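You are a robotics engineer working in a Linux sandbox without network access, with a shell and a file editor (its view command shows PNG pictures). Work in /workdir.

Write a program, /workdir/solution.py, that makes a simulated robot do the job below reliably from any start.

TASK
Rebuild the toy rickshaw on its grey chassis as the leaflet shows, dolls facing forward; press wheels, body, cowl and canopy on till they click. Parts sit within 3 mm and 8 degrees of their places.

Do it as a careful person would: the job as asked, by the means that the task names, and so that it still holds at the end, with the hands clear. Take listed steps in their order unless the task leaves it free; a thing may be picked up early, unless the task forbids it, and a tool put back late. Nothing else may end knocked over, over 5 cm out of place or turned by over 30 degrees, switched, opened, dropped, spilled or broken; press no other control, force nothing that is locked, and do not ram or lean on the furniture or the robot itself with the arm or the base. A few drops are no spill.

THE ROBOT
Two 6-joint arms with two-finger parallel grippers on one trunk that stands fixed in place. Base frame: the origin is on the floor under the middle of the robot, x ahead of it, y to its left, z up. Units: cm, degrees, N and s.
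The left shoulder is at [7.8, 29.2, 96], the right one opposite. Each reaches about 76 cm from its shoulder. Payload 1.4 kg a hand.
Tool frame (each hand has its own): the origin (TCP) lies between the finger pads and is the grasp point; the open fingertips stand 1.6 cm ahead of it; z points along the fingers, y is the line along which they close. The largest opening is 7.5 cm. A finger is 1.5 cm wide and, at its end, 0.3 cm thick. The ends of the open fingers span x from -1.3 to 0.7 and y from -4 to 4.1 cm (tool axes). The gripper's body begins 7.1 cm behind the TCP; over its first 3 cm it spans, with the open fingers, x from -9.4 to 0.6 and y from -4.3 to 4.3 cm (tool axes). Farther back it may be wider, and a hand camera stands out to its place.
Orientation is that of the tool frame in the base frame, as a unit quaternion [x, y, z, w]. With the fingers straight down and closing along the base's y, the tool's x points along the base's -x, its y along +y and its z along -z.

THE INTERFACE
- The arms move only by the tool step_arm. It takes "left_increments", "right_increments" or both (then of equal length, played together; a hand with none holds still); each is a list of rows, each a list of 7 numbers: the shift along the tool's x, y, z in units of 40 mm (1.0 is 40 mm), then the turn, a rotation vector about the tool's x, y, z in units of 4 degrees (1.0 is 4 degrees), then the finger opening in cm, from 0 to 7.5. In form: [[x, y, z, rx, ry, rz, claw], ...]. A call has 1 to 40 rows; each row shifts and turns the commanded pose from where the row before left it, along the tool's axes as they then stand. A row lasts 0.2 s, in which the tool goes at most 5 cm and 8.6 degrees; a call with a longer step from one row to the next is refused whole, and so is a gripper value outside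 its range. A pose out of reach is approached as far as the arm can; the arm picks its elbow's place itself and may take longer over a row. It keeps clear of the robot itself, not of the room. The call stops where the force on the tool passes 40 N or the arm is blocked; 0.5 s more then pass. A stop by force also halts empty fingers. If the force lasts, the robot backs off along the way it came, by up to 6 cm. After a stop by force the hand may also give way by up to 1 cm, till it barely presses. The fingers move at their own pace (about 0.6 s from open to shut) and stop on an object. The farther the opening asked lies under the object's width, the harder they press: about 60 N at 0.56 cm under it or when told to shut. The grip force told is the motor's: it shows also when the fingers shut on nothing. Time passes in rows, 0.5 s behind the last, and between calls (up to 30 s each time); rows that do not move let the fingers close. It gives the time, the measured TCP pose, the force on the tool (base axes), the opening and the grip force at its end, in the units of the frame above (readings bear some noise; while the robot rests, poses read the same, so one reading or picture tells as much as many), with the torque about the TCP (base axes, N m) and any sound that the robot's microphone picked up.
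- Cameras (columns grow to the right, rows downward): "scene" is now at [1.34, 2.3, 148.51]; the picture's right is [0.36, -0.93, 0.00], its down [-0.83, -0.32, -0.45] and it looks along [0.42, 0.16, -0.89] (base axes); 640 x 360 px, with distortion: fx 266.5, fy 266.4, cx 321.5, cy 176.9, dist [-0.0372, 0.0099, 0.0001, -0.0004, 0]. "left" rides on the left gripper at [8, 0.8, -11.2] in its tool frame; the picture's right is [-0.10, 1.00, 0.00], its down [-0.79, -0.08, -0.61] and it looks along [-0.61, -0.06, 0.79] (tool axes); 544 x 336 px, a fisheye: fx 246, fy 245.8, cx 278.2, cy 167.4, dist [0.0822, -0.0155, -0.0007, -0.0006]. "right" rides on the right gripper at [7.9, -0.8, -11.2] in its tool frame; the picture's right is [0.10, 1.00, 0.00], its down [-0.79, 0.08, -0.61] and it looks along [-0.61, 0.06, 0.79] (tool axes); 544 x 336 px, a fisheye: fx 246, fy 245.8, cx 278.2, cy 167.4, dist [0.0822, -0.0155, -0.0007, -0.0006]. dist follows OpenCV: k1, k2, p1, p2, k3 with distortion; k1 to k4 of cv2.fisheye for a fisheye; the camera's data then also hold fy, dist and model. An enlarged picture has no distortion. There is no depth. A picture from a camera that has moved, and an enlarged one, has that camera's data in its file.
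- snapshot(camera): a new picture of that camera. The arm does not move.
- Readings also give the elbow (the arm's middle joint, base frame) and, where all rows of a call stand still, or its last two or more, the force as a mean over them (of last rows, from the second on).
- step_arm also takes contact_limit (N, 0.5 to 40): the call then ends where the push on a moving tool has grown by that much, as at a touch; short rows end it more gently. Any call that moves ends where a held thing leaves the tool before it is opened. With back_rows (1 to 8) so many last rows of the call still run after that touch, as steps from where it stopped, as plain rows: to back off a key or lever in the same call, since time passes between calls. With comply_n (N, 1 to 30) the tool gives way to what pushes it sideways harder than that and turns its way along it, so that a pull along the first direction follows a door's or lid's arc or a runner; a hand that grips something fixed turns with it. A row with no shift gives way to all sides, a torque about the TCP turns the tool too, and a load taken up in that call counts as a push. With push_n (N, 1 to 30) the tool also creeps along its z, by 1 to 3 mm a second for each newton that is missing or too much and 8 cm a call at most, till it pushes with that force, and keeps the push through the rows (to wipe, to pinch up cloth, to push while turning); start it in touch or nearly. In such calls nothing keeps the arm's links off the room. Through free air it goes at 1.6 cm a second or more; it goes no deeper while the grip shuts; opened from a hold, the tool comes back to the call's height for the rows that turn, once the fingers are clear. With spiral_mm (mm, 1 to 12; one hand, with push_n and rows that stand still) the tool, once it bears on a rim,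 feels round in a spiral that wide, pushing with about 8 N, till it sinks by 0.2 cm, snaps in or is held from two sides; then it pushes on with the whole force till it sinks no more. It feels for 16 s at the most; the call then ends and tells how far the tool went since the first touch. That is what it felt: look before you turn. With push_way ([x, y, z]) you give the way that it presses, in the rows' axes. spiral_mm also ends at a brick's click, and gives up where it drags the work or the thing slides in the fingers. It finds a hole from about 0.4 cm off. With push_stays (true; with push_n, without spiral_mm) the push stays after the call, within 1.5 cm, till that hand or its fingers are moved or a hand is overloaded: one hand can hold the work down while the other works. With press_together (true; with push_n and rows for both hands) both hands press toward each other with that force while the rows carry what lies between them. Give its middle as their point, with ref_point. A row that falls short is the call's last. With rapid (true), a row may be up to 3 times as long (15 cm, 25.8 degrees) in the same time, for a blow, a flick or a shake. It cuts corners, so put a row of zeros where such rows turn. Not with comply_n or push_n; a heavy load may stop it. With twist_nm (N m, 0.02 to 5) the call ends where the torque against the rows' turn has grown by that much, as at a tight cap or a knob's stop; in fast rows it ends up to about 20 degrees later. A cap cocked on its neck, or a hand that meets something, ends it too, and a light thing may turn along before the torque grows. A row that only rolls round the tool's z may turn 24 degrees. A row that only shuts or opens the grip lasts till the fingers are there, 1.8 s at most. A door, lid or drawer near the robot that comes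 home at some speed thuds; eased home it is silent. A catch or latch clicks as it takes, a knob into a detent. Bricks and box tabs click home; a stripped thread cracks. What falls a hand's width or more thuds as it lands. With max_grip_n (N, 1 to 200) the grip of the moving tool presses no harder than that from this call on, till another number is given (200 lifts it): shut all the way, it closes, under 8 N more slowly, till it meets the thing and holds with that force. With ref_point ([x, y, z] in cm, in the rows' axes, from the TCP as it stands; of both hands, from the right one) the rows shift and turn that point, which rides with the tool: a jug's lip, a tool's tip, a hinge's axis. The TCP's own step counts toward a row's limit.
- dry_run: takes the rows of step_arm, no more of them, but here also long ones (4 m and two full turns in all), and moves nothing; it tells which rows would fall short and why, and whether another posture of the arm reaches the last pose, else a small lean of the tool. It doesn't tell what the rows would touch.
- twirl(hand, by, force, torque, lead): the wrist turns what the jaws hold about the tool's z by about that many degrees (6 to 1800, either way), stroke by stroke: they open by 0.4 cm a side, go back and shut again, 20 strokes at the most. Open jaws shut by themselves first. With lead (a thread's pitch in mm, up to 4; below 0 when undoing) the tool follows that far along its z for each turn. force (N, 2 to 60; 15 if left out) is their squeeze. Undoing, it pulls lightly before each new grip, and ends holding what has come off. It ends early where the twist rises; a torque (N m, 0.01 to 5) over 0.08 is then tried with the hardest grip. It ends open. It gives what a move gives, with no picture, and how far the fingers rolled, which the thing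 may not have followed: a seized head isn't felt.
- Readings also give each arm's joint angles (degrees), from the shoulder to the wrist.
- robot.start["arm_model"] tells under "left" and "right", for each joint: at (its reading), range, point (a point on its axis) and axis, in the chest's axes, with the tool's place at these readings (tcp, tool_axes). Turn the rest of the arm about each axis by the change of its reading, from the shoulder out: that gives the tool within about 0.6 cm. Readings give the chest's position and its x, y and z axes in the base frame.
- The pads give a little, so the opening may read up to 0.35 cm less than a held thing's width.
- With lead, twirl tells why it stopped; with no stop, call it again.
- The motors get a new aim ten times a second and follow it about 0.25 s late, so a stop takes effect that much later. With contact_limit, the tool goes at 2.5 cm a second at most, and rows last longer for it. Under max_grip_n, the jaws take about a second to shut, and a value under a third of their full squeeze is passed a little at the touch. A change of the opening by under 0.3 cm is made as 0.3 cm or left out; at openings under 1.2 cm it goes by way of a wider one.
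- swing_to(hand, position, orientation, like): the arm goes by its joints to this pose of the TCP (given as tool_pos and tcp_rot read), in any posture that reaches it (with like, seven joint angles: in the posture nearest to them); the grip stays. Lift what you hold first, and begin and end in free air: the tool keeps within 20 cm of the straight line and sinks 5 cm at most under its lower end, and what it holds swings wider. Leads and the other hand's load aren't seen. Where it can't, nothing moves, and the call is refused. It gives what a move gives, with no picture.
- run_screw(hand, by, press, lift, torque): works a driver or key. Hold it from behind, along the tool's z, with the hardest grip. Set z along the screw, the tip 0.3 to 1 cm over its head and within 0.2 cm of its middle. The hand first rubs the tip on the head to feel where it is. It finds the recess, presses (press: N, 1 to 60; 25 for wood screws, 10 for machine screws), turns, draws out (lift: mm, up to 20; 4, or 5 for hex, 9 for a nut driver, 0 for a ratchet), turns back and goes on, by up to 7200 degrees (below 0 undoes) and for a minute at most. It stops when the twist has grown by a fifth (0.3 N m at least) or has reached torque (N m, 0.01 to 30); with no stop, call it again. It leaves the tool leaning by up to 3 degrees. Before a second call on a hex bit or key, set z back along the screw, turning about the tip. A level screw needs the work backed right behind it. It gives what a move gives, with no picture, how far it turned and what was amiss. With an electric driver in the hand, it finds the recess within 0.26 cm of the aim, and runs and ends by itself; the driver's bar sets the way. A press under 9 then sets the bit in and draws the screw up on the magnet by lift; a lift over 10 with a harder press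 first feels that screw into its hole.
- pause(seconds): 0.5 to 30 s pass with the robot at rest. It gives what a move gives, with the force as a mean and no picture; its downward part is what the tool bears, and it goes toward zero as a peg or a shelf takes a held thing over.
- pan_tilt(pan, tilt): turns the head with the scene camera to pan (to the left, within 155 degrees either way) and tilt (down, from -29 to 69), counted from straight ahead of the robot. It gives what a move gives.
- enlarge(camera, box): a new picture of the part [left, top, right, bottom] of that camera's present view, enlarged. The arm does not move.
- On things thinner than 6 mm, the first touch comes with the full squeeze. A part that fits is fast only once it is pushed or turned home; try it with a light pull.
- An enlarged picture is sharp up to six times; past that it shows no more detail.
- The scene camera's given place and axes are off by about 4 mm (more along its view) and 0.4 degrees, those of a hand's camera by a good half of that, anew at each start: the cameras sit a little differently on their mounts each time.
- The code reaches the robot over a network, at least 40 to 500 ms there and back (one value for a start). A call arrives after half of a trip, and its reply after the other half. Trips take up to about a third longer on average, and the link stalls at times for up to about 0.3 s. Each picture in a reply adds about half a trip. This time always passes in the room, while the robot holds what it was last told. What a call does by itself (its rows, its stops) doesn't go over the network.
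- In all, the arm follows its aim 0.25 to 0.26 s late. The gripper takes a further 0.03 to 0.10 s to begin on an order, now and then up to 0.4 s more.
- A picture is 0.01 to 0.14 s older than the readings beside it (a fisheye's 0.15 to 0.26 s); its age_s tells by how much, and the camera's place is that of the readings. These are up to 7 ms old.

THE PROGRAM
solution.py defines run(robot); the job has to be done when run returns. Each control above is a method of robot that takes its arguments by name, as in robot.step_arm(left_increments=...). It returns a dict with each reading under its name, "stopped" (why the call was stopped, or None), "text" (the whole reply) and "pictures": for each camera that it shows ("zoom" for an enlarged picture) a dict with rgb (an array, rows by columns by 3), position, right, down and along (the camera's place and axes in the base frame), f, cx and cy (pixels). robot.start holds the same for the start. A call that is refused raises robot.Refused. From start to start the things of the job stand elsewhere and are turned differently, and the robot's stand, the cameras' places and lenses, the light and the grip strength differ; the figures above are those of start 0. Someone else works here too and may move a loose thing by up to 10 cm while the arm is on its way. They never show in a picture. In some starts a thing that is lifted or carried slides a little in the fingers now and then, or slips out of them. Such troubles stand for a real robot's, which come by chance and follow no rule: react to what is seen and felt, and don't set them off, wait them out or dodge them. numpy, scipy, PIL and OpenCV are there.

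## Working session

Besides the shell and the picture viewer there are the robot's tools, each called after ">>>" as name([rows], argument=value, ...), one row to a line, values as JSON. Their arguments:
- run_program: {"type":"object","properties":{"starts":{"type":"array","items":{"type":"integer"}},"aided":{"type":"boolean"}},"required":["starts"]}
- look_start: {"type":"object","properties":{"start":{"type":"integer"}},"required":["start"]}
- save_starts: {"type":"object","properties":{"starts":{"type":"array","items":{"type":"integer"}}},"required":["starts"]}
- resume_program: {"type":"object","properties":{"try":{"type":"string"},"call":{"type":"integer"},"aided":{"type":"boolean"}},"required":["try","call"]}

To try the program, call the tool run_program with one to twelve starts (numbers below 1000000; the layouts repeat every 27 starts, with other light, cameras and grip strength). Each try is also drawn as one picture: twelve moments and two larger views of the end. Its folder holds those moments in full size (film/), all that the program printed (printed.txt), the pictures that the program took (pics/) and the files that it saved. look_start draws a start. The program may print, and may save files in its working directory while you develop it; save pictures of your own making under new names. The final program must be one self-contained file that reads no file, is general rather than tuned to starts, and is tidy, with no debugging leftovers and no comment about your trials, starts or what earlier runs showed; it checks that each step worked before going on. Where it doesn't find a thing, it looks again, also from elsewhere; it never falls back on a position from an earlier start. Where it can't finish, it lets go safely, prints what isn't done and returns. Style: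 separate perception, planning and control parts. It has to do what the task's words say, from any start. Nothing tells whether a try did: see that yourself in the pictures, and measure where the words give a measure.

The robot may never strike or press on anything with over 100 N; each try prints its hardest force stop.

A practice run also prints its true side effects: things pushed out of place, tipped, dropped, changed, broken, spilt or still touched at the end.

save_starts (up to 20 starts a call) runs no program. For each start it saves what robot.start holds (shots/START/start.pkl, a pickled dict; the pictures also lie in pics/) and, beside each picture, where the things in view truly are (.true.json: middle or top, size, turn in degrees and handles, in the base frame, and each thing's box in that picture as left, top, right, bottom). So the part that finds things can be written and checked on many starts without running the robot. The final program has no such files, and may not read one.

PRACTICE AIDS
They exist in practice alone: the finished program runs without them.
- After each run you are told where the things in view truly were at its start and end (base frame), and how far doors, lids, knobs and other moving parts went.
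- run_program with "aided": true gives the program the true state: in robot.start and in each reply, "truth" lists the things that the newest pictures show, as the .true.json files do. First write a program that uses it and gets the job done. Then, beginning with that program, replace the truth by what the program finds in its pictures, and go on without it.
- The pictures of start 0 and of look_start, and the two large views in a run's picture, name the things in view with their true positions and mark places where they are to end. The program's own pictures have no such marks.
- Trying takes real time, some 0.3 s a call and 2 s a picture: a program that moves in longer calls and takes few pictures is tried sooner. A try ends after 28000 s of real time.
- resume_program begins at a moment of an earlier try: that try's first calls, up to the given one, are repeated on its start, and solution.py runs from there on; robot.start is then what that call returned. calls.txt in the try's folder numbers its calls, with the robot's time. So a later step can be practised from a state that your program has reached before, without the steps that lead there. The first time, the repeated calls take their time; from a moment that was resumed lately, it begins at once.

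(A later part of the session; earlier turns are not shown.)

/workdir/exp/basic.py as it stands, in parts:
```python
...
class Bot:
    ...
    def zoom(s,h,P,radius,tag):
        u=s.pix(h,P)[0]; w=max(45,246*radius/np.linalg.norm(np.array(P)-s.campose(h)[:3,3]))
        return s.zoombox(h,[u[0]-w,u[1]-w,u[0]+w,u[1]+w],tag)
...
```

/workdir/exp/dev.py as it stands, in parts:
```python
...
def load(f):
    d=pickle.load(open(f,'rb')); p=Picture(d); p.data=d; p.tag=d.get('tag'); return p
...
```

```bash
cd /workdir && cat exp/basic.py exp/dev.py exp/pm.py
```

```text
import sys, pickle, json, time
sys.path.insert(0,'/workdir/src')
import numpy as np, cv2
from geo import *
np.set_printoptions(precision=2,suppress=True,linewidth=200)
J=[0,1,3,4,5,6]
class Kin:
    def __init__(s,start,h):
        m=start['arm_model'][h]; c=np.array(start['chest position']); A=np.array(start['chest axes']).T
        s.q0=np.array(m['at'])[J]; s.lim=np.array(m['range'])[J]
        s.pt=np.array(m['point'])[J]@A.T+c; s.ax=unit(np.array(m['axis'])[J]@A.T)
        u,_,v=np.linalg.svd(np.array(m['tool_axes']).T)
        s.T0=pose(A@np.array(m['tcp'])+c,A@u@v)
    def fk(s,q,full=False):
        T=np.eye(4); P=[];A=[]
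        for i in range(6):
            P.append(apply(T,s.pt[i])); A.append(T[:3,:3]@s.ax[i])
            R=rot(s.ax[i]*np.radians(q[i]-s.q0[i])); T=T@pose(s.pt[i]-R@s.pt[i],R)
        T=T@s.T0
        return (T,np.array(P),np.array(A)) if full else T
    def jac(s,q):
        T,P,A=s.fk(q,True)
        return T,np.vstack([np.cross(A,T[:3,3]-P).T,A.T])
    def ik(s,G,q,margin=3):
        q=np.array(q,float)
        for i in range(60):
            T,Jm=s.jac(q); e=np.r_[G[:3,3]-T[:3,3],20*rotvec(G[:3,:3]@T[:3,:3].T)]
            if np.abs(e).max()<0.01: return q
            Jm[3:]*=20
            d=np.degrees(np.linalg.solve(Jm.T@Jm+0.5*np.eye(6),Jm.T@e)); d*=min(1,25/np.abs(d).max())
            q=np.clip(q+d,s.lim[:,0]+margin,s.lim[:,1]-margin)
        return None
class Bot:
    def __init__(s,robot,start=None):
        s.r=robot; s.last=robot.start; st=start or robot.start
        s.kin={h:Kin(st,h) for h in('left','right')}
        s.claw={h:7.5 if s.last[h+'_width']>7.3 else 0.0 for h in s.kin}; s.n=0
        s.cam={}
        for h in s.kin:
            p=st['pictures'][h]; s.cam[h]=inv(s.tool(h,st))@pose(p['position'],np.array([p['right'],p['down'],p['along']]).T)
        s.fish=st['pictures']['left']; s.log=open('log.txt','a')
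    def say(s,*a): print(*a,file=s.log,flush=True)
    def tool(s,h,r=None):
        r=r or s.last
        return pose(r[h+'_tool_pos'],Rotation.from_quat(r[h+'_tcp_rot']).as_matrix())
    def q(s,h): return np.array(s.last[h+'_joint angles'])[J]
    def rows(s,a,path,claw,step=4,deg=8):
        out=[]
        for b in path:
            n=int(max(1,np.ceil(np.linalg.norm(b[:3,3]-a[:3,3])/step),np.ceil(angle_between(a,b)/deg)))
            prev=a
            for i in range(1,n+1):
                c=blend(a,b,i/n); d=inv(prev)@c
                out.append([*(d[:3,3]/4),*(np.degrees(rotvec(d))/4),claw]); prev=c
            a=b
        return [[float(x) for x in r] for r in out]
    def move(s,h,*path,claw=None,step=4,deg=8,still=0,**k):
        if claw is not None: s.claw[h]=claw
        rows=s.rows(s.tool(h),path,s.claw[h],step,deg)+[[0,0,0,0,0,0,s.claw[h]]]*still
        for i in range(0,len(rows),40):
            s.last=s.r.step_arm(**{h+'_increments':rows[i:i+40]},**k)
            if s.last['stopped']: s.say('STOP',s.last['stopped']); break
        return s.last
    def grip(s,h,w,**k):
        s.claw[h]=w
        s.last=s.r.step_arm(**{h+'_increments':[[0,0,0,0,0,0,w]]},**k); return s.last
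    def jmove(s,h,G):
        q=s.kin[h].ik(G,s.q(h))
        if q is None: s.say('no ik'); return False
        q0=s.q(h); n=int(np.abs(q-q0).max()/10)+1
        s.move(h,*[s.kin[h].fk(q0+(q-q0)*i/n) for i in range(1,n+1)]); return True
    def campose(s,h): return s.tool(h)@s.cam[h]
    def pix(s,h,P):
        p=apply(inv(s.campose(h)),P); f=s.fish
        return cv2.fisheye.projectPoints(p.reshape(-1,1,3),np.zeros(3),np.zeros(3),np.array([[f['f'],0,f['cx']],[0,f['fy'],f['cy']],[0,0,1]]),f['dist'])[0].reshape(-1,2)
    def keep(s,r,cam,tag):
        p=dict(r['pictures'][cam]); p['tag']=tag; p['read']={k:v for k,v in s.last.items() if k not in('pictures','text')}; p['truth']=r.get('truth')
        pickle.dump(p,open(f'v_{tag}.pkl','wb')); cv2.imwrite(f'v_{tag}.png',p['rgb'][...,::-1]); return p
    def snap(s,h,tag): return s.keep(s.r.snapshot(camera=h),h,tag)
    def zoom(s,h,P,radius,tag):
        u=s.pix(h,P)[0]; w=max(45,246*radius/np.linalg.norm(np.array(P)-s.campose(h)[:3,3]))
        return s.zoombox(h,[u[0]-w,u[1]-w,u[0]+w,u[1]+w],tag)
    def zoombox(s,h,b,tag):
        b=[int(max(0,b[0])),int(max(0,b[1])),int(min(544,b[2])),int(min(336,b[3]))]
        return s.keep(s.r.enlarge(camera=h,box=b),'zoom',tag)
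    def view(s,h,P,yaw,pitch,dist,local=(2.5,0,3)):
        """tool down, turned by yaw about z, pitched forward; P seen on the ray through tool point local."""
        R=(turn('z',yaw)@turn('y',180-pitch))[:3,:3]
        c=s.cam[h][:3,3]; p=c+unit(np.array(local)-c)*dist
        return pose(np.array(P)-R@p,R)
def things(r):
    out={}
    for t in r['truth']:
        n=t['name']; 
        while n in out: n+='+'
        out[n]=t
    return out
import sys,pickle,glob,time
sys.path.insert(0,'/workdir/src')
from vision import *
np.set_printoptions(precision=2,suppress=True,linewidth=200)
def load(f):
    d=pickle.load(open(f,'rb')); p=Picture(d); p.data=d; p.tag=d.get('tag'); return p
def truth_pose(p,name,shape=None):
    t=[t for t in p.data['truth'] if t['name']==name][0]
    T=shift(*t['centre'])@turn('z',t['yaw'])
    return T if shape is None else T@shift(*-shape.middle)
def draw(p,bodies,scenery=(),k=2,gain=1.0,crop=True,flip=True):
    im=cv2.resize((255*(p.rgb[...,::-1]/255.)**(1/gain)).astype(np.uint8),None,fx=k,fy=k,interpolation=cv2.INTER_CUBIC)
    allp=[]
    for b in bodies:
        o=outline_of(p,b,list(bodies)+[s for s in scenery if s not in bodies],2000)
        if not len(o): continue
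        o.search(3); gap,m=o.match(np.zeros(len(o)),1.5); allp.append(o.pixel)
        for u,g,mm,d in zip(o.pixel,gap,m,o.distinct):
            c=(0,255,0) if (abs(g)<1.2 and mm>0.05) else ((0,0,255) if d else (255,160,0))
            cv2.circle(im,(int(((u[0]+.5)*k-.5)*16),int(((u[1]+.5)*k-.5)*16)),14,c,-1,cv2.LINE_AA,4)
    if crop and allp:
        a=np.vstack(allp); lo=np.maximum(0,(a.min(0)-15)*k).astype(int); hi=((a.max(0)+15)*k).astype(int)
        im=im[lo[1]:hi[1],lo[0]:hi[0]]
    return im[::-1,::-1] if flip else im
def sheet(ims,f='/tmp/a.png',W=1600):
    rows=[[]];w=0
    for im in ims:
        if w+im.shape[1]>W and rows[-1]: rows.append([]); w=0
        rows[-1].append(im); w+=im.shape[1]
    R=[]
    for r in rows:
        H=max(x.shape[0] for x in r); R.append(np.hstack([np.pad(x,((0,H-x.shape[0]),(0,0),(0,0))) for x in r]))
    W=max(r.shape[1] for r in R)
    cv2.imwrite(f,np.vstack([np.pad(r,((0,0),(0,W-r.shape[1]),(0,0))) for r in R]))
def rectify(p,T,ax,val,ur,vr,k=60,gain=1.0):
    """picture mapped on the plane ax=val of frame T with a cm grid"""
    u=np.arange(ur[0],ur[1],1/k); v=np.arange(vr[1],vr[0],-1/k); U,V=np.meshgrid(u,v); C=np.full_like(U,val)
    P=np.stack({'z':(U,V,C),'y':(U,C,V),'x':(C,U,V)}[ax],-1)
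    im=p.sample(p.pixels(apply(inv(p.pose)@T,P)),p.rgb)[...,::-1]
    im=(255*(im/255.)**(1/gain)).astype(np.uint8).copy()
    for a in range(int(np.ceil(ur[0])),int(ur[1])+1):
        x=int(round((a-ur[0])*k)); im[::3,min(x,im.shape[1]-1)]=(255,255,0); cv2.putText(im,str(a),(x+2,12),0,.4,(0,255,255))
    for a in range(int(np.ceil(vr[0])),int(vr[1])+1):
        y=int(round((vr[1]-a)*k)); im[min(y,im.shape[0]-1),::3]=(255,255,0); cv2.putText(im,str(a),(2,y-2),0,.4,(0,255,255))
    return im
def fitcam(p,b,scenery=(),span=1.5,cm=1.,deg=5.):
    """fit the camera pose to a fixed body"""
    sc=[b,*scenery]
    slide(p,b,sc,span,True)
    at=inv(p.pose)@b.pose@shift(*b.shape.middle)
    return adjust([(p,b)],[p],[Tie(None,p,p.pose@at,cm,deg,at)],sc,(0.4,0.25,0.15,0.08,0.04))[0]
def fitparams(make,par,free,pics,T=np.eye(4),iters=4,sig=0.15,slacks=(0.12,0.08,0.05,0.04,0.03,0.03)):
    """refine shape parameters and the cameras; the body stays at T"""
    p0=dict(par)
    for it in range(iters):
        sh=Shape(make(**par),0.12); b=Body(sh,T); n=len(free); N=n+6*len(pics)
        H=np.eye(N)*1e-2; g=np.zeros(N)
        base=make(**par); var=[]
        for k in free:
            q=dict(par); q[k]+=1e-3; var.append(make(**q))
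        # motion of each sample = least squares affine motion of its solid's nearest points
        D=np.zeros((len(sh.point),n,3)); DR=np.zeros((len(sh.point),n))
        for si,s in enumerate(base):
            idx=np.flatnonzero(sh.owner==si)
            if not len(idx): continue
            rel=s.points[None]-sh.point[idx][:,None]; al=np.einsum('nvk,nk->nv',rel,sh.tangent[idx])
            off=np.linalg.norm(rel-al[...,None]*sh.tangent[idx][:,None],axis=2)
            ia=np.where((off<1e-5)&(al>0),al,1e9).argmin(1); ib=np.where((off<1e-5)&(al<0),-al,1e9).argmin(1)
            r=np.arange(len(idx)); wa=-al[r,ib]/(al[r,ia]-al[r,ib]+1e-12)
            for j,v in enumerate(var):
                d=(v[si].points-s.points)/1e-3
                D[idx,j]=d[ia]*wa[:,None]+d[ib]*(1-wa[:,None]); DR[idx,j]=(v[si].radius-s.radius)/1e-3
        ag=[]
        for i,p in enumerate(pics):
            o=outline_of(p,b,[b]+getattr(p,'scenery',[]),1500); sl=slacks[min(it,len(slacks)-1)]*np.median(o.scale); o.search(3*sl)
            gap,m=o.match(np.zeros(len(o)),sl); root=np.sqrt(m*o.weight); ag.append(round(o.agreement(),2))
            Jm=np.zeros((len(o),N)); Jm[:,:n]=np.einsum('njk,nk->nj',D[o.index],o.local_normal)+DR[o.index]
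            Jm[:,n+6*i:n+6*i+6]=np.hstack([o.local_normal,np.cross(o.local_point,o.local_normal)])
            Jm*=(root*o.scale)[:,None]; H+=Jm.T@Jm; g+=Jm.T@(root*gap)
            for a in range(6): H[n+6*i+a,n+6*i+a]+=1/(1. if a<3 else 0.05)**2
        for j,k in enumerate(free): H[j,j]+=1/sig**2; g[j]+=(p0[k]-par[k])/sig**2
        st=np.linalg.solve(H,g)
        for j,k in enumerate(free): par[k]+=st[j]
        for i,p in enumerate(pics): p.pose=T@inv(twist_pose(st[n+6*i:n+6*i+6]))@inv(T)@p.pose
    sd=np.sqrt(np.diag(np.linalg.inv(H)))
    print(ag,' '.join(f'{k}={par[k]:.3f}({sd[j]:.2f})' for j,k in enumerate(free)))
    return Body(Shape(make(**par)),T)
import sys; sys.path.insert(0,'/workdir/exp')
from dev import *
D='/workdir/runs/007_start0/'
def arc(cx,cz,r0,r1,a0,a1,n,y,col,trust=1.):
    A=np.radians(np.linspace(a0,a1,n+1))
    return [slab([(cx+r*np.cos(a),cz+r*np.sin(a)) for a in A[i:i+2] for r in(r0,r1)],y,col,trust=trust) for i in range(n)]
def peg(x,y,z0,z1,col,r=.3,t=.18,c=.17): return lathe([(r,z0),(r,z1-c),(t,z1)],col,(x,y,0),sides=12)
def disc(x,y,z,r,col='hole'): return lathe([(r,z-.02),(r,z+.005)],col,(x,y,0),sides=12)
def body(x0,x1,w,t,fl,h,x2,x3,h3,h4,h2,lz0,lz1,lw,lx,fx,fz,r0,r1,a,fw,hy,hr,kw,kl,kh,rad,ty0,ty1,tz0,tz1,pw,pz0,pz1):
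    return [box((x0,x1),w,(0,fl),'black'),box((x0,x0+t),w,(fl,h),'black',rad),box((x1-t,x1),w,(fl,h2),'black',rad),
      box((x0-lw,x0),w+lw,(lz0,lz1),'black'),box(kw,kl,(fl,kh),'black'),box((x0-.03,x0),pw,(pz0,pz1),'yellow'),
      *mirrored(slab([(x0,fl),(x0,h),(x2,h),(x3,h3),(x3,fl)],(w-t,w),'black'),slab([(x3,fl),(x3,h4),(x1-t,h2),(x1,h2),(x1,fl)],(w-t,w),'black'),
        box((x0,lx),(w,w+lw),(lz0,lz1),'black'),*arc(fx,fz,r0,r1,a*100,180-a*100,6,(w,fw),'black'),disc(0,hy,fl,hr,'black'),box((x0-.06,x0),(ty0,ty1),(tz0,tz1),'red'))]
P_body=dict(x0=-3.5,x1=3.6,w=2.53,t=.36,fl=.9,h=3.2,x2=.9,x3=1.5,h3=2.,h4=1.3,h2=2.3,lz0=2.4,lz1=2.6,lw=.25,lx=.85,fx=-.6,fz=-.55,r0=1.9,r1=2.15,a=.25,fw=3.7,hy=1.3,hr=.36,kw=.15,kl=.8,kh=1.45,rad=.03,ty0=1.45,ty1=2.25,tz0=1.1,tz1=1.95,pw=1.05,pz0=1.05,pz1=1.8)
def bench(x0,x1,w,h,bx0,bx1,bw,bh,rad,brad,ph,pr,lean):
    return [box((x0,x1),w,(0,h),'red',rad),Solid([(x+l,y,z) for x in(bx0+brad,bx1-brad) for y in(-bw+brad,bw-brad) for z,l in((h+brad,0),(bh-brad,lean))],'red',brad),peg(0,0,h,ph,'red',pr)]
P_bench=dict(x0=-1.45,x1=1.45,w=2.05,h=1.1,bx0=-1.45,bx1=-.85,bw=2.05,bh=4.,rad=.12,brad=.2,ph=1.9,pr=.3,lean=0.)
def seat(x0,x1,w,h,bx0,bx1,bw,bh,bz,rad,brad,ph,pr):
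    return [box((x0,x1),w,(0,h),'brown',rad),box((bx0,bx1),bw,(bz,bh),'brown',brad),peg(0,0,h,ph,'brown',pr)]
P_seat=dict(x0=-1.15,x1=1.15,w=1.5,h=1.9,bx0=-1.5,bx1=-1.1,bw=1.5,bh=3.2,bz=1.,rad=.08,brad=.12,ph=2.7,pr=.3)
def cowl(x0,x1,w,h,hx,hr,ly,lz,lr,ld,fw,a0,a1,a2,a3,b1,b2,b3,t):
    pts=[(x1,a0),(b1,a1),(b2,a2),(b3,a3)]
    return [box((x0,x1),w,(0,h),'black'),disc(hx,0,h,hr),*mirrored(lathe([(lr,x1),(lr*.8,x1+ld*.7),(lr*.3,x1+ld)],'lamp',(0,ly,lz),'x',12)),
      *[slab([p,q,(q[0],q[1]-t),(p[0],p[1]-t)],fw,'orange') for p,q in zip(pts,pts[1:])]]
P_cowl=dict(x0=-1.3,x1=1.1,w=2.5,h=2.7,hx=-.6,hr=.28,ly=1.95,lz=1.9,lr=.4,ld=.2,fw=1.55,a0=1.7,a1=1.75,a2=1.4,a3=.9,b1=2.4,b2=3.4,b3=4.,t=.25)
def case(l,w,h,rad,s0,s1,e):
    return [box(l,w,(0,h),'blue',rad),box((s0,s1),w+e,(0,h+e),'strap'),box((-s1,-s0),w+e,(0,h+e),'strap')]
P_case=dict(l=1.9,w=1.27,h=1.57,rad=.12,s0=1.25,s1=1.55,e=.03)
def doll(col):
    def make(r0,r1,z1,r2,z2,r3,z3,hz,hr):
        A=np.radians(np.linspace(-75,90,12))
        return [lathe([(r0,0),(r1,z1),(r2,z2),(r3,z3),(.3,z3+.2)],col),lathe([(hr*np.cos(a)+1e-3,hz+hr*np.sin(a)) for a in A],'hair')]
    return make
P_doll=dict(r0=.9,r1=.88,z1=1.6,r2=.8,z2=2.1,r3=.6,z3=2.45,hz=3.25,hr=.75)
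def wheel(r,h,c,c2,rh,hh,rc,hc):
    return [lathe([(r-c,0),(r,c2),(r,h-c2),(r-c,h)],'black',sides=32),lathe([(rh,h-.1),(rh,hh)],'hub',sides=24),lathe([(rc,h),(rc,hc)],'hub',sides=12)]
P_wheel=dict(r=1.7,h=1.,c=.15,c2=.15,rh=1.1,hh=1.01,rc=.4,hc=1.1)
def run(name,tag,make,par,fixed,off,k=1.2,gain=1.5,extra=(),span=1.0):
    pics=[load(f) for f in sorted(glob.glob(D+f'v_{tag}?.pkl'))]
    T=truth_pose(pics[0],name)@shift(*off); b=Body(Shape(make(**par)),T)
    for p in pics: fitcam(p,b,span=span,cm=.5,deg=1.5)
    print(name); b=fitparams(make,par,[k for k in par if k not in fixed],pics,T,7,0.2,(0.2,0.15,0.1,0.06,0.04,0.03))
    return [draw(p,[b],k=k,gain=gain) for p in pics],pics,b
def canopy(x0,x1,w,h,ry,rz,rx,rxz,e,sx,f0,f1,fw,ft,fb,fu,kx,kl,kw,kh,wy,wz0,wz1,fr):
    A=np.radians(np.linspace(0,90,5))
    def ring(x,top): return [(x,s*(w-ry+ry*np.cos(a)),z) for s in(-1,1) for a in A for z in [top-rz+rz*np.sin(a)]]+[(x,s*w,e) for s in(-1,1)]
    roof=sum([ring(x0+rx-rx*np.cos(a),h-rxz+rxz*np.sin(a)) for a in A],[])+ring(x1-1.,h)+ring(x1,h-fr)
    return [Solid(roof,'orange'),box((x0,x0+.2),w,(0,e),'orange'),box((f0,f1),fw,(0,fb),'orange'),box((f0,f1),fw,(fu,e+.3),'orange'),
      box((kx-kl,kx+kl),kw,(h,kh),'orange'),box((x0-.02,x0),wy,(wz0,wz1),'black'),
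      *mirrored(box((x0,sx),(w-.2,w),(0,e),'orange'),box((f0,f1),(fw-ft,fw),(0,e),'orange'))]
P_can=dict(x0=-6.6,x1=6.6,w=2.85,h=5.8,ry=.8,rz=.8,rx=1.,rxz=.5,e=4.4,sx=-2.6,f0=5.8,f1=6.4,fw=2.5,ft=.4,fb=.6,fu=4.2,kx=-2.,kl=.8,kw=.3,kh=6.4,wy=1.3,wz0=2.2,wz1=3.7,fr=.3)
```

View /workdir/start0/pics/000_scene.png

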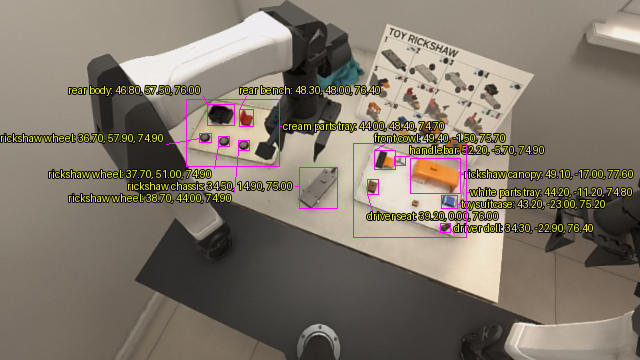

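```bash
cd /workdir && cat solution.py && ls runs/007_start0 runs/005_start0 runs/005_start0/pics runs/004_start0/pics | head -120; cat shots/0/pics/*scene*.true.json | head -c 3500
```

```text
import sys; sys.path.insert(0,'/workdir/exp')
from basic import *
def run(robot):
    b=Bot(robot); T=things(robot.start); rng=np.random.default_rng(1)
    pickle.dump(robot.start,open('start.pkl','wb'))
    P=T['rickshaw chassis']['centre']; down=turn('y',180)[:3,:3]
    b.jmove('right',pose([28,-35,98],down)); b.jmove('left',pose([28,35,98],down))
    for h,sg in (('left',1),('right',-1)):
        n=0; first=None
        while n<20:
            yaw=rng.uniform(-150,150); tilt=rng.uniform(0,45); az=rng.uniform(-180,180)
            R=(turn([-np.sin(np.radians(az)),np.cos(np.radians(az)),0],-tilt)@turn('z',yaw)@turn('y',180))[:3,:3]
            c=b.cam[h][:3,3]; p=c+unit(np.array([3,0,3])-c)*rng.uniform(22,27)
            G=pose(np.array(P)-R@p,R)
            if n%4==3: G=first
            q=b.kin[h].ik(G,b.q(h),6)
            if q is None or G[2,3]<84 or apply(G,[-9.4,0,-7])[2]<86 or apply(G,[10,0,-11])[2]<86: continue
            if max(apply(G,x)[0] for x in([0,0,0],[-10,0,-7],[10,0,-11],[-5,0,-25]))>58: continue
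            if first is None: first=G
            b.jmove(h,G); b.move(h,G,still=1)
            b.zoom(h,P,11,f'{h}{n:02d}'); n+=1
        b.jmove(h,pose([28,35*sg,98],down))
    for w in (7.5,3.0,0.0):
        b.grip('left',w); b.zoombox('left',[170,90,390,310],f'ownL{w}')
    b.grip('left',7.5); b.zoombox('right',[170,90,390,310],f'ownR')
    R=(turn('z',-80)@turn('y',90+35))[:3,:3]
    b.jmove('left',pose([30,14,95],R))
    for i,yaw in enumerate((0,45,90,135,-45)):
        b.jmove('right',pose([36,-10,88],turn('z',yaw)[:3,:3]@down))
        if i==0: b.snap('left','gripf')
        b.zoom('left',[36,-10,95],16,f'grip{i}')
        b.zoom('left',[36,-10,89],6,f'tip{i}')
runs/004_start0/pics:
000_left.json
000_left.png
000_right.json
000_right.png
000_scene.json
000_scene.png
001_zoom.json
001_zoom.png
002_zoom.json
002_zoom.png
003_zoom.json
003_zoom.png
004_zoom.json
004_zoom.png
005_zoom.json
005_zoom.png
006_zoom.json
006_zoom.png
007_zoom.json
007_zoom.png
008_zoom.json
008_zoom.png
009_zoom.json
009_zoom.png

runs/005_start0:
calls.txt
film
film.png
pics
printed.txt
solution.py

runs/005_start0/pics:
000_left.json
000_left.png
000_right.json
000_right.png
000_scene.json
000_scene.png

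runs/007_start0:
calls.txt
film
film.png
log.txt
pics
printed.txt
solution.py
v_be1.pkl
v_be1.png
v_be2.pkl
v_be2.png
v_be3.pkl
v_be3.png
v_be4.pkl
v_be4.png
v_bo1.pkl
v_bo1.png
v_bo2.pkl
v_bo2.png
v_bo3.pkl
v_bo3.png
v_ca1.pkl
v_ca1.png
v_ca2.pkl
v_ca2.png
v_ca3.pkl
v_ca3.png
v_ca4.pkl
v_ca4.png
v_co1.pkl
v_co1.png
v_co3.pkl
v_co3.png
v_co4.pkl
v_co4.png
v_dd0.pkl
v_dd0.png
v_dd1.pkl
v_dd1.png
v_dd2.pkl
v_dd2.png
v_dd3.pkl
v_dd3.png
v_hb1.pkl
v_hb1.png
v_hb2.pkl
v_hb2.png
v_pd1.pkl
v_pd1.png
v_pd2.pkl
v_pd2.png
v_pd3.pkl
v_pd3.png
v_se1.pkl
v_se1.png
v_se3.pkl
v_se3.png
v_se4.pkl
v_se4.png
v_su1.pkl
v_su1.png
v_su2.pkl
v_su2.png
v_wh1.pkl
v_wh1.png
{"time_s": 0.0, "things": [{"name": "rickshaw chassis", "centre": [34.5, 14.9, 75.0], "size": [15.7, 5.0, 2.0], "yaw": -17.0, "tilt": 0, "foot_top_z": [74.0, 76.0], "box": [299, 167, 337, 208]}, {"name": "rear bench", "centre": [48.3, 48.0, 76.4], "size": [2.9, 4.1, 4.0], "yaw": -82.0, "tilt": 0, "foot_top_z": [74.4, 78.4], "box": [239, 109, 253, 126]}, {"name": "passenger doll", "centre": [49.4, 40.1, 76.4], "size": [1.8, 1.8, 4.0], "yaw": -82.0, "tilt": 0, "foot_top_z": [74.4, 78.4]}, {"name": "driver seat", "centre": [39.2, 0.0, 76.0], "size": [2.7, 3.0, 3.2], "yaw": -91.0, "tilt": 0, "foot_top_z": [74.4, 77.6], "box": [367, 179, 378, 194]}, {"name": "driver doll", "centre": [34.3, -22.9, 76.4], "size": [1.8, 1.8, 4.0], "yaw": 77.0, "tilt": 0, "foot_top_z": [74.4, 78.4], "box": [440, 223, 450, 232]}, {"name": "handlebar", "centre": [52.2, -5.7, 74.9], "size": [1.0, 3.4, 2.7], "yaw": -90.0, "tilt": 90, "foot_top_z": [74.2, 75.6], "box": [394, 156, 405, 165]}, {"name": "toy suitcase", "centre": [43.2, -23.0, 75.2], "size": [3.8, 2.6, 1.6], "yaw": 90.0, "tilt": 0, "foot_top_z": [74.4, 76.0], "box": [441, 195, 457, 208]}, {"name":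 "rickshaw wheel", "centre": [36.7, 57.9, 74.9], "size": [3.4, 3.4, 1.1], "yaw": -82.0, "tilt": 0, "foot_top_z": [74.4, 75.5], "box": [199, 133, 211, 142]}, {"name": "rickshaw wheel", "centre": [37.7, 51.0, 74.9], "size": [3.4, 3.4, 1.1], "yaw": -82.0, "tilt": 0, "foot_top_z": [74.4, 75.5], "box": [218, 136, 229, 146]}, {"name": "rickshaw wheel", "centre": [38.7, 44.0, 74.9], "size": [3.4, 3.4, 1.1], "yaw": -82.0, "tilt": 0, "foot_top_z": [74.4, 75.5], "box": [238, 140, 249, 150]}, {"name": "rickshaw wheel", "centre": [39.8, 37.1, 74.9], "size": [3.4, 3.4, 1.1], "yaw": -82.0, "tilt": 0, "foot_top_z": [74.4, 75.5]}, {"name": "rear body", "centre": [46.8, 57.5, 76.0], "size": [7.3, 7.4, 3.2], "yaw": -82.0, "tilt": 0, "foot_top_z": [74.4, 77.6], "box": [207, 104, 234, 125]}, {"name": "front cowl", "centre": [49.4, -1.5, 75.7], "size": [5.3, 5.0, 2.7], "yaw": -91.0, "tilt": 0, "foot_top_z": [74.4, 77.1], "box": [374, 150, 395, 169]}, {"name": "rickshaw canopy", "centre": [49.1, -17.0, 77.6], "size": [13.2, 5.7, 6.4], "yaw": -91.0, "tilt": 0, "foot_top_z": [74.4, 80.8], "box": [410, 158, 460, 193]}, {"name": "white parts tray", "centre": [44.2, -11.2, 74.8], "size": [31.0, 22.0, 1.6], "yaw": -91.0, "tilt": 0, "foot_top_z": [74.0, 75.6], "box": [353, 143, 466, 237]}, {"name": "cream parts tray", "centre": [44.0, 48.4, 74.7], "size": [31.0, 22.0, 1.4], "yaw": -82.0, "tilt": 0, "foot_top_z": [74.0, 75.4], "box": [186, 99, 279, 166]}]}
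```

```bash
cd /workdir && cat exp/mont.py; python3 -c "
import cv2,glob
for f in sorted(glob.glob('runs/004_start0/pics/*zoom.png')): print(f,cv2.imread(f).shape)
"; python3 exp/mont.py runs/004_start0/pics/00[1-6]_zoom.png 2>&1 | tail -2
```

```text
import sys,cv2,numpy as np
cols=int(sys.argv[1]); fs=sys.argv[2:]
ims=[cv2.imread(f) for f in fs]
rows=[]
for i in range(0,len(ims),cols):
    r=ims[i:i+cols]; H=max(x.shape[0] for x in r)
    rows.append(np.hstack([np.pad(x,((0,H-x.shape[0]),(0,0),(0,0))) for x in r]))
W=max(r.shape[1] for r in rows)
cv2.imwrite('/tmp/a.png',np.vstack([np.pad(r,((0,0),(0,W-r.shape[1]),(0,0))) for r in rows]))
runs/004_start0/pics/001_zoom.png (358, 640, 3)
runs/004_start0/pics/002_zoom.png (358, 640, 3)
runs/004_start0/pics/003_zoom.png (358, 640, 3)
runs/004_start0/pics/004_zoom.png (358, 640, 3)
runs/004_start0/pics/005_zoom.png (358, 640, 3)
runs/004_start0/pics/006_zoom.png (358, 640, 3)
runs/004_start0/pics/007_zoom.png (358, 640, 3)
runs/004_start0/pics/008_zoom.png (358, 640, 3)
runs/004_start0/pics/009_zoom.png (544, 544, 3)
    cols=int(sys.argv[1]); fs=sys.argv[2:]
ValueError: invalid literal for int() with base 10: 'runs/004_start0/pics/001_zoom.png'
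```

```bash
cd /workdir && python3 exp/mont.py 3 runs/004_start0/pics/00[1-9]_zoom.png
```

```text
(no output)
```

View /tmp/a.png

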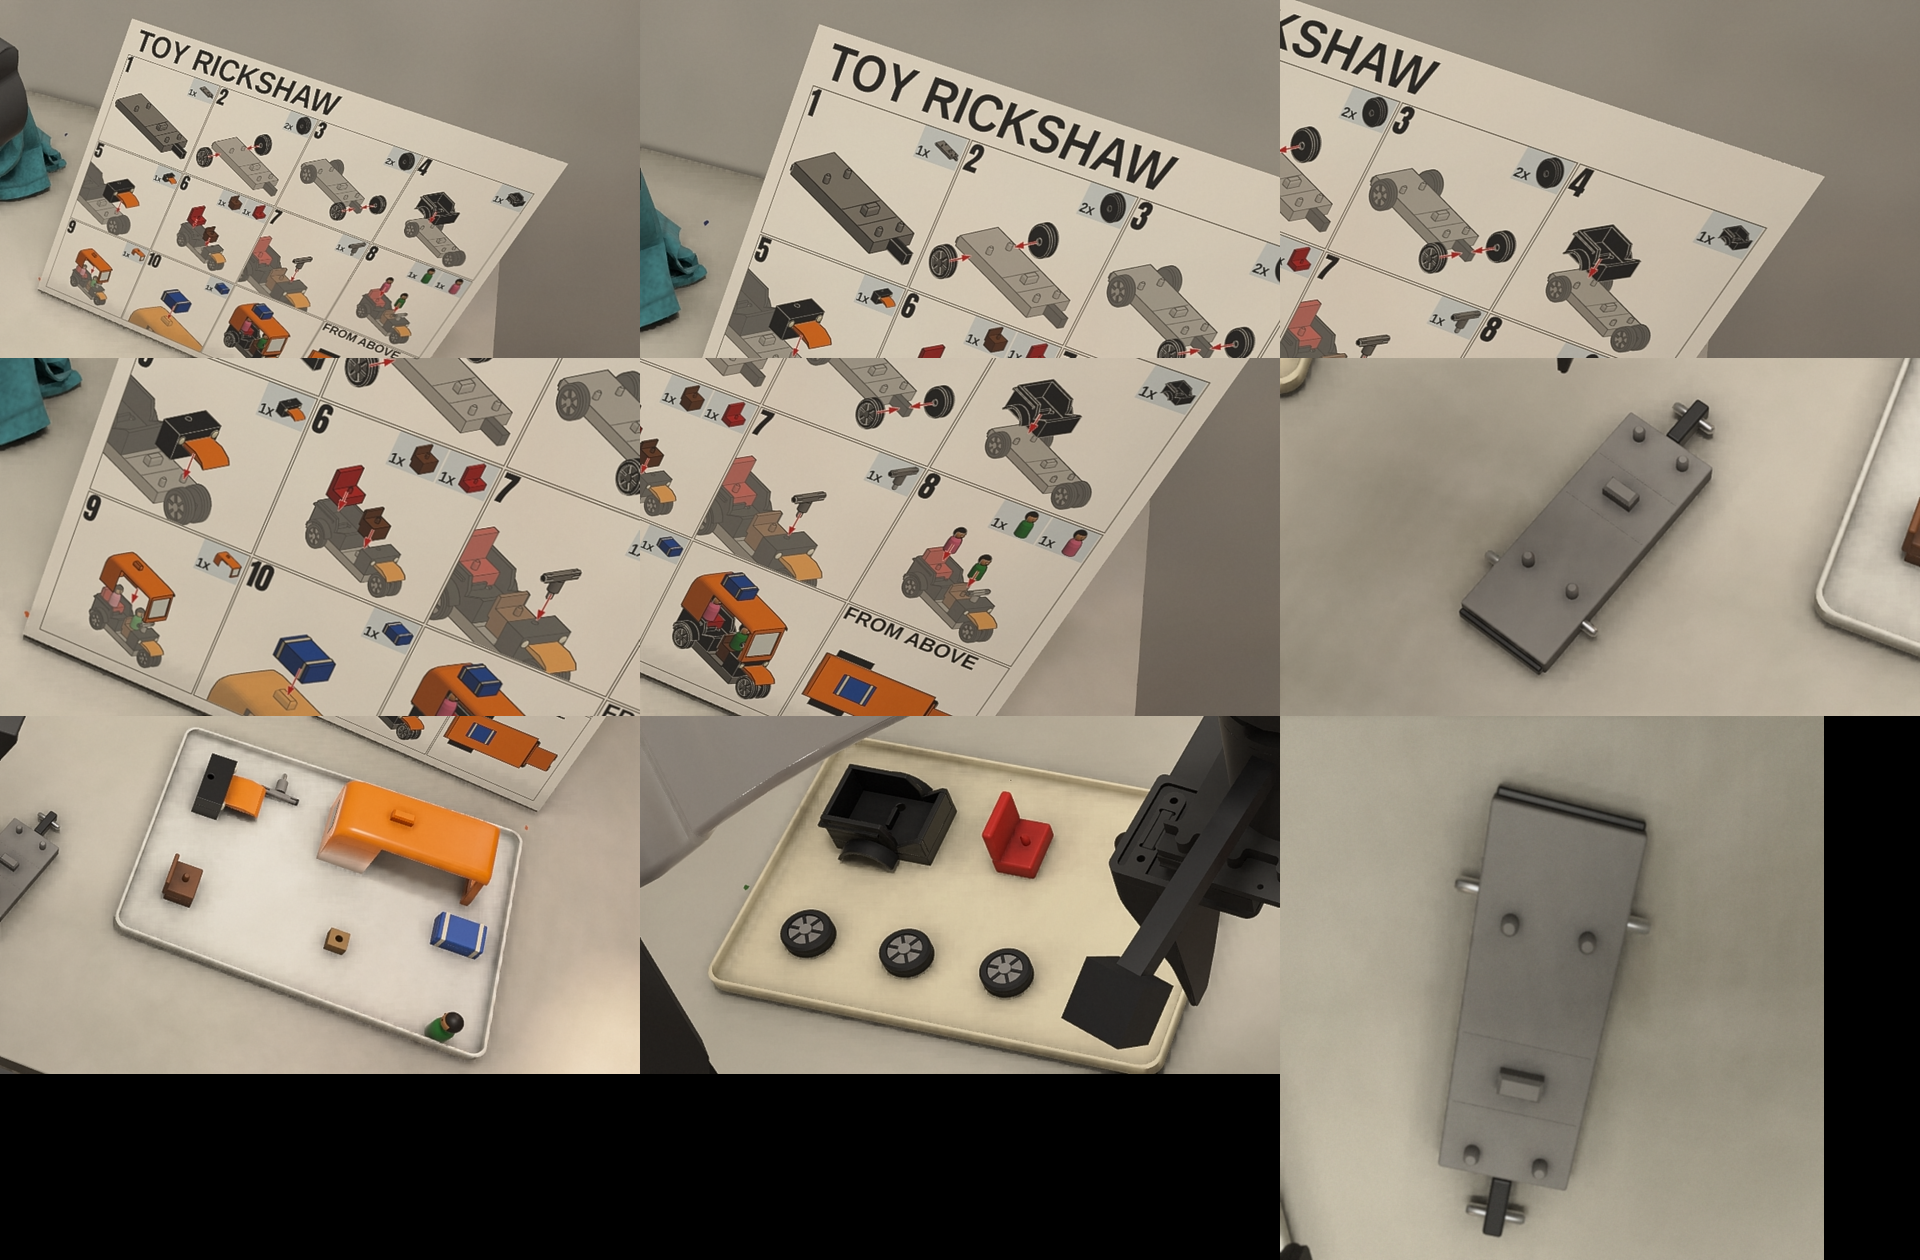

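```bash
cd /workdir && python3 exp/mont.py 3 runs/008_start0/v_ownL7.5.png runs/008_start0/v_ownL3.0.png runs/008_start0/v_ownL0.0.png runs/008_start0/v_tip0.png runs/008_start0/v_tip1.png runs/008_start0/v_tip2.png; python3 -c "
import pickle
d=pickle.load(open('runs/008_start0/v_ownL3.0.pkl','rb'))
print({k:v for k,v in d.items() if k not in('rgb','truth')})
d=pickle.load(open('runs/008_start0/v_gripf.pkl','rb'))
print({k:v for k,v in d.items() if k not in('rgb','truth','read')})
"; head -30 runs/008_start0/calls.txt
```

```text
{'position': array([ 20.33,  35.68, 109.37]), 'right': array([0.1037, 0.9945, 0.0088]), 'down': array([ 0.7853, -0.0873,  0.613 ]), 'along': array([ 0.6104, -0.0566, -0.7901]), 'f': 522.3, 'cx': 266.9, 'cy': 184.3, 'age_s': 0.172, 'tag': 'ownL3.0', 'read': {'stopped': None, 'clock': 230.3, 'left_tool_pos': [28.3, 34.97, 98.24], 'left_tcp_rot': [0.003, 1.0, 0.004, 0.001], 'left_contact_force': [0.6, 0.8, -0.2], 'left_mean force': [0.07, 0.08, -0.3], 'left_moment': [-0.01, -0.02, 0.02], 'left_width': 3.0, 'left_gripper_force': 0.1, 'left_joint angles': [-10.2, -0.3, 0.0, 104.3, 75.8, 90.4, -10.6], 'left_elbow': [7.81, 30.3, 122.41], 'right_tool_pos': [28.05, -35.29, 97.84], 'right_tcp_rot': [-0.003, 1.0, 0.007, 0.002], 'right_contact_force': [0.6, 1.0, 0.0], 'right_mean force': [0.61, -0.31, -0.11], 'right_moment': [0.02, 0.01, 0.02], 'right_width': 7.49, 'right_gripper_force': 0.0, 'right_joint angles': [-11.7, -0.6, 0.0, 105.5, 75.0, 89.2, -12.1], 'right_elbow': [7.71, -30.41, 122.43], "left joints allow a turn about the tool's z of": [110.0, -140.0], 'chest position': [-0.01, -0.01, 96.01], 'chest axes': [[1.0, 0.0, 0.0], [0.0, 1.0, 0.0], [0.0, 0.0, 1.0]], 'head pan, tilt': [21.2, 62.9], 'truth': [{'name': 'rickshaw chassis', 'centre': [34.5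, 14.9, 75.0], 'size': [15.7, 5.0, 2.0], 'yaw': -17.0, 'tilt': 0, 'foot_top_z': [74.0, 76.0]}, {'name': 'rear bench', 'centre': [48.3, 48.0, 76.4], 'size': [2.9, 4.1, 4.0], 'yaw': -82.0, 'tilt': 0, 'foot_top_z': [74.4, 78.4]}, {'name': 'passenger doll', 'centre': [49.4, 40.1, 76.4], 'size': [1.8, 1.8, 4.0], 'yaw': -82.0, 'tilt': 0, 'foot_top_z': [74.4, 78.4]}, {'name': 'driver seat', 'centre': [39.2, 0.0, 76.0], 'size': [2.7, 3.0, 3.2], 'yaw': -91.0, 'tilt': 0, 'foot_top_z': [74.4, 77.6]}, {'name': 'driver doll', 'centre': [34.3, -22.9, 76.4], 'size': [1.8, 1.8, 4.0], 'yaw': 77.0, 'tilt': 0, 'foot_top_z': [74.4, 78.4]}, {'name': 'handlebar', 'centre': [52.2, -5.7, 74.9], 'size': [1.0, 3.4, 2.7], 'yaw': -90.0, 'tilt': 90, 'foot_top_z': [74.2, 75.6]}, {'name': 'toy suitcase', 'centre': [43.2, -23.0, 75.2], 'size': [3.8, 2.6, 1.6], 'yaw': 90.0, 'tilt': 0, 'foot_top_z': [74.4, 76.0]}, {'name': 'rickshaw wheel', 'centre': [36.7, 57.9, 74.9], 'size': [3.4, 3.4, 1.1], 'yaw': -82.0, 'tilt': 0, 'foot_top_z': [74.4, 75.5]}, {'name': 'rickshaw wheel', 'centre': [37.7, 51.0, 74.9], 'size': [3.4, 3.4, 1.1], 'yaw': -82.0, 'tilt': 0, 'foot_top_z': [74.4, 75.5]}, {'name': 'rickshaw wheel', 'centre': [38.7, 44.0, 74.9], 'size': [3.4, 3.4, 1.1], 'yaw': -82.0, 'tilt': 0, 'foot_top_z': [74.4, 75.5]}, {'name': 'rickshaw wheel', 'centre': [39.8, 37.1, 74.9], 'size': [3.4, 3.4, 1.1], 'yaw': -82.0, 'tilt': 0, 'foot_top_z': [74.4, 75.5]}, {'name': 'rear body', 'centre': [46.8, 57.5, 76.0], 'size': [7.3, 7.4, 3.2], 'yaw': -82.0, 'tilt': 0, 'foot_top_z': [74.4, 77.6]}, {'name': 'front cowl', 'centre': [49.4, -1.5, 75.7], 'size': [5.3, 5.0, 2.7], 'yaw': -91.0, 'tilt': 0, 'foot_top_z': [74.4, 77.1]}, {'name': 'rickshaw canopy', 'centre': [49.1, -17.0, 77.6], 'size': [13.2, 5.7, 6.4], 'yaw': -91.0, 'tilt':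 0, 'foot_top_z': [74.4, 80.8]}, {'name': 'cream parts tray', 'centre': [44.0, 48.4, 74.7], 'size': [31.0, 22.0, 1.4], 'yaw': -82.0, 'tilt': 0, 'foot_top_z': [74.0, 75.4]}, {'name': 'white parts tray', 'centre': [44.2, -11.2, 74.8], 'size': [31.0, 22.0, 1.6], 'yaw': -91.0, 'tilt': 0, 'foot_top_z': [74.0, 75.6]}]}}
{'position': array([28.23, 27.97, 94.96]), 'right': array([0.9893, 0.1249, 0.0755]), 'down': array([-0.0802,  0.0329,  0.9962]), 'along': array([ 0.1219, -0.9916,  0.0426]), 'f': 246.0, 'cx': 278.2, 'cy': 167.4, 'fy': 245.8, 'dist': array([ 0.0822, -0.0155, -0.0007, -0.0006]), 'model': 'fisheye', 'age_s': 0.18, 'tag': 'gripf'}
1 1.0 s step_arm
2 3.3 s step_arm
3 6.0 s step_arm
4 7.1 s step_arm
5 7.3 s enlarge
6 10.5 s step_arm
7 11.6 s step_arm
8 11.8 s enlarge
9 16.1 s step_arm
10 17.2 s step_arm
11 17.4 s enlarge
12 21.2 s step_arm
13 22.2 s step_arm
14 22.4 s enlarge
15 28.0 s step_arm
16 29.1 s step_arm
17 29.3 s enlarge
18 31.7 s step_arm
19 32.7 s step_arm
20 32.9 s enlarge
21 41.3 s step_arm
22 42.4 s step_arm
23 42.6 s enlarge
24 47.0 s step_arm
25 48.1 s step_arm
26 48.2 s enlarge
27 50.8 s step_arm
28 51.9 s step_arm
29 52.1 s enlarge
30 54.7 s step_arm
```

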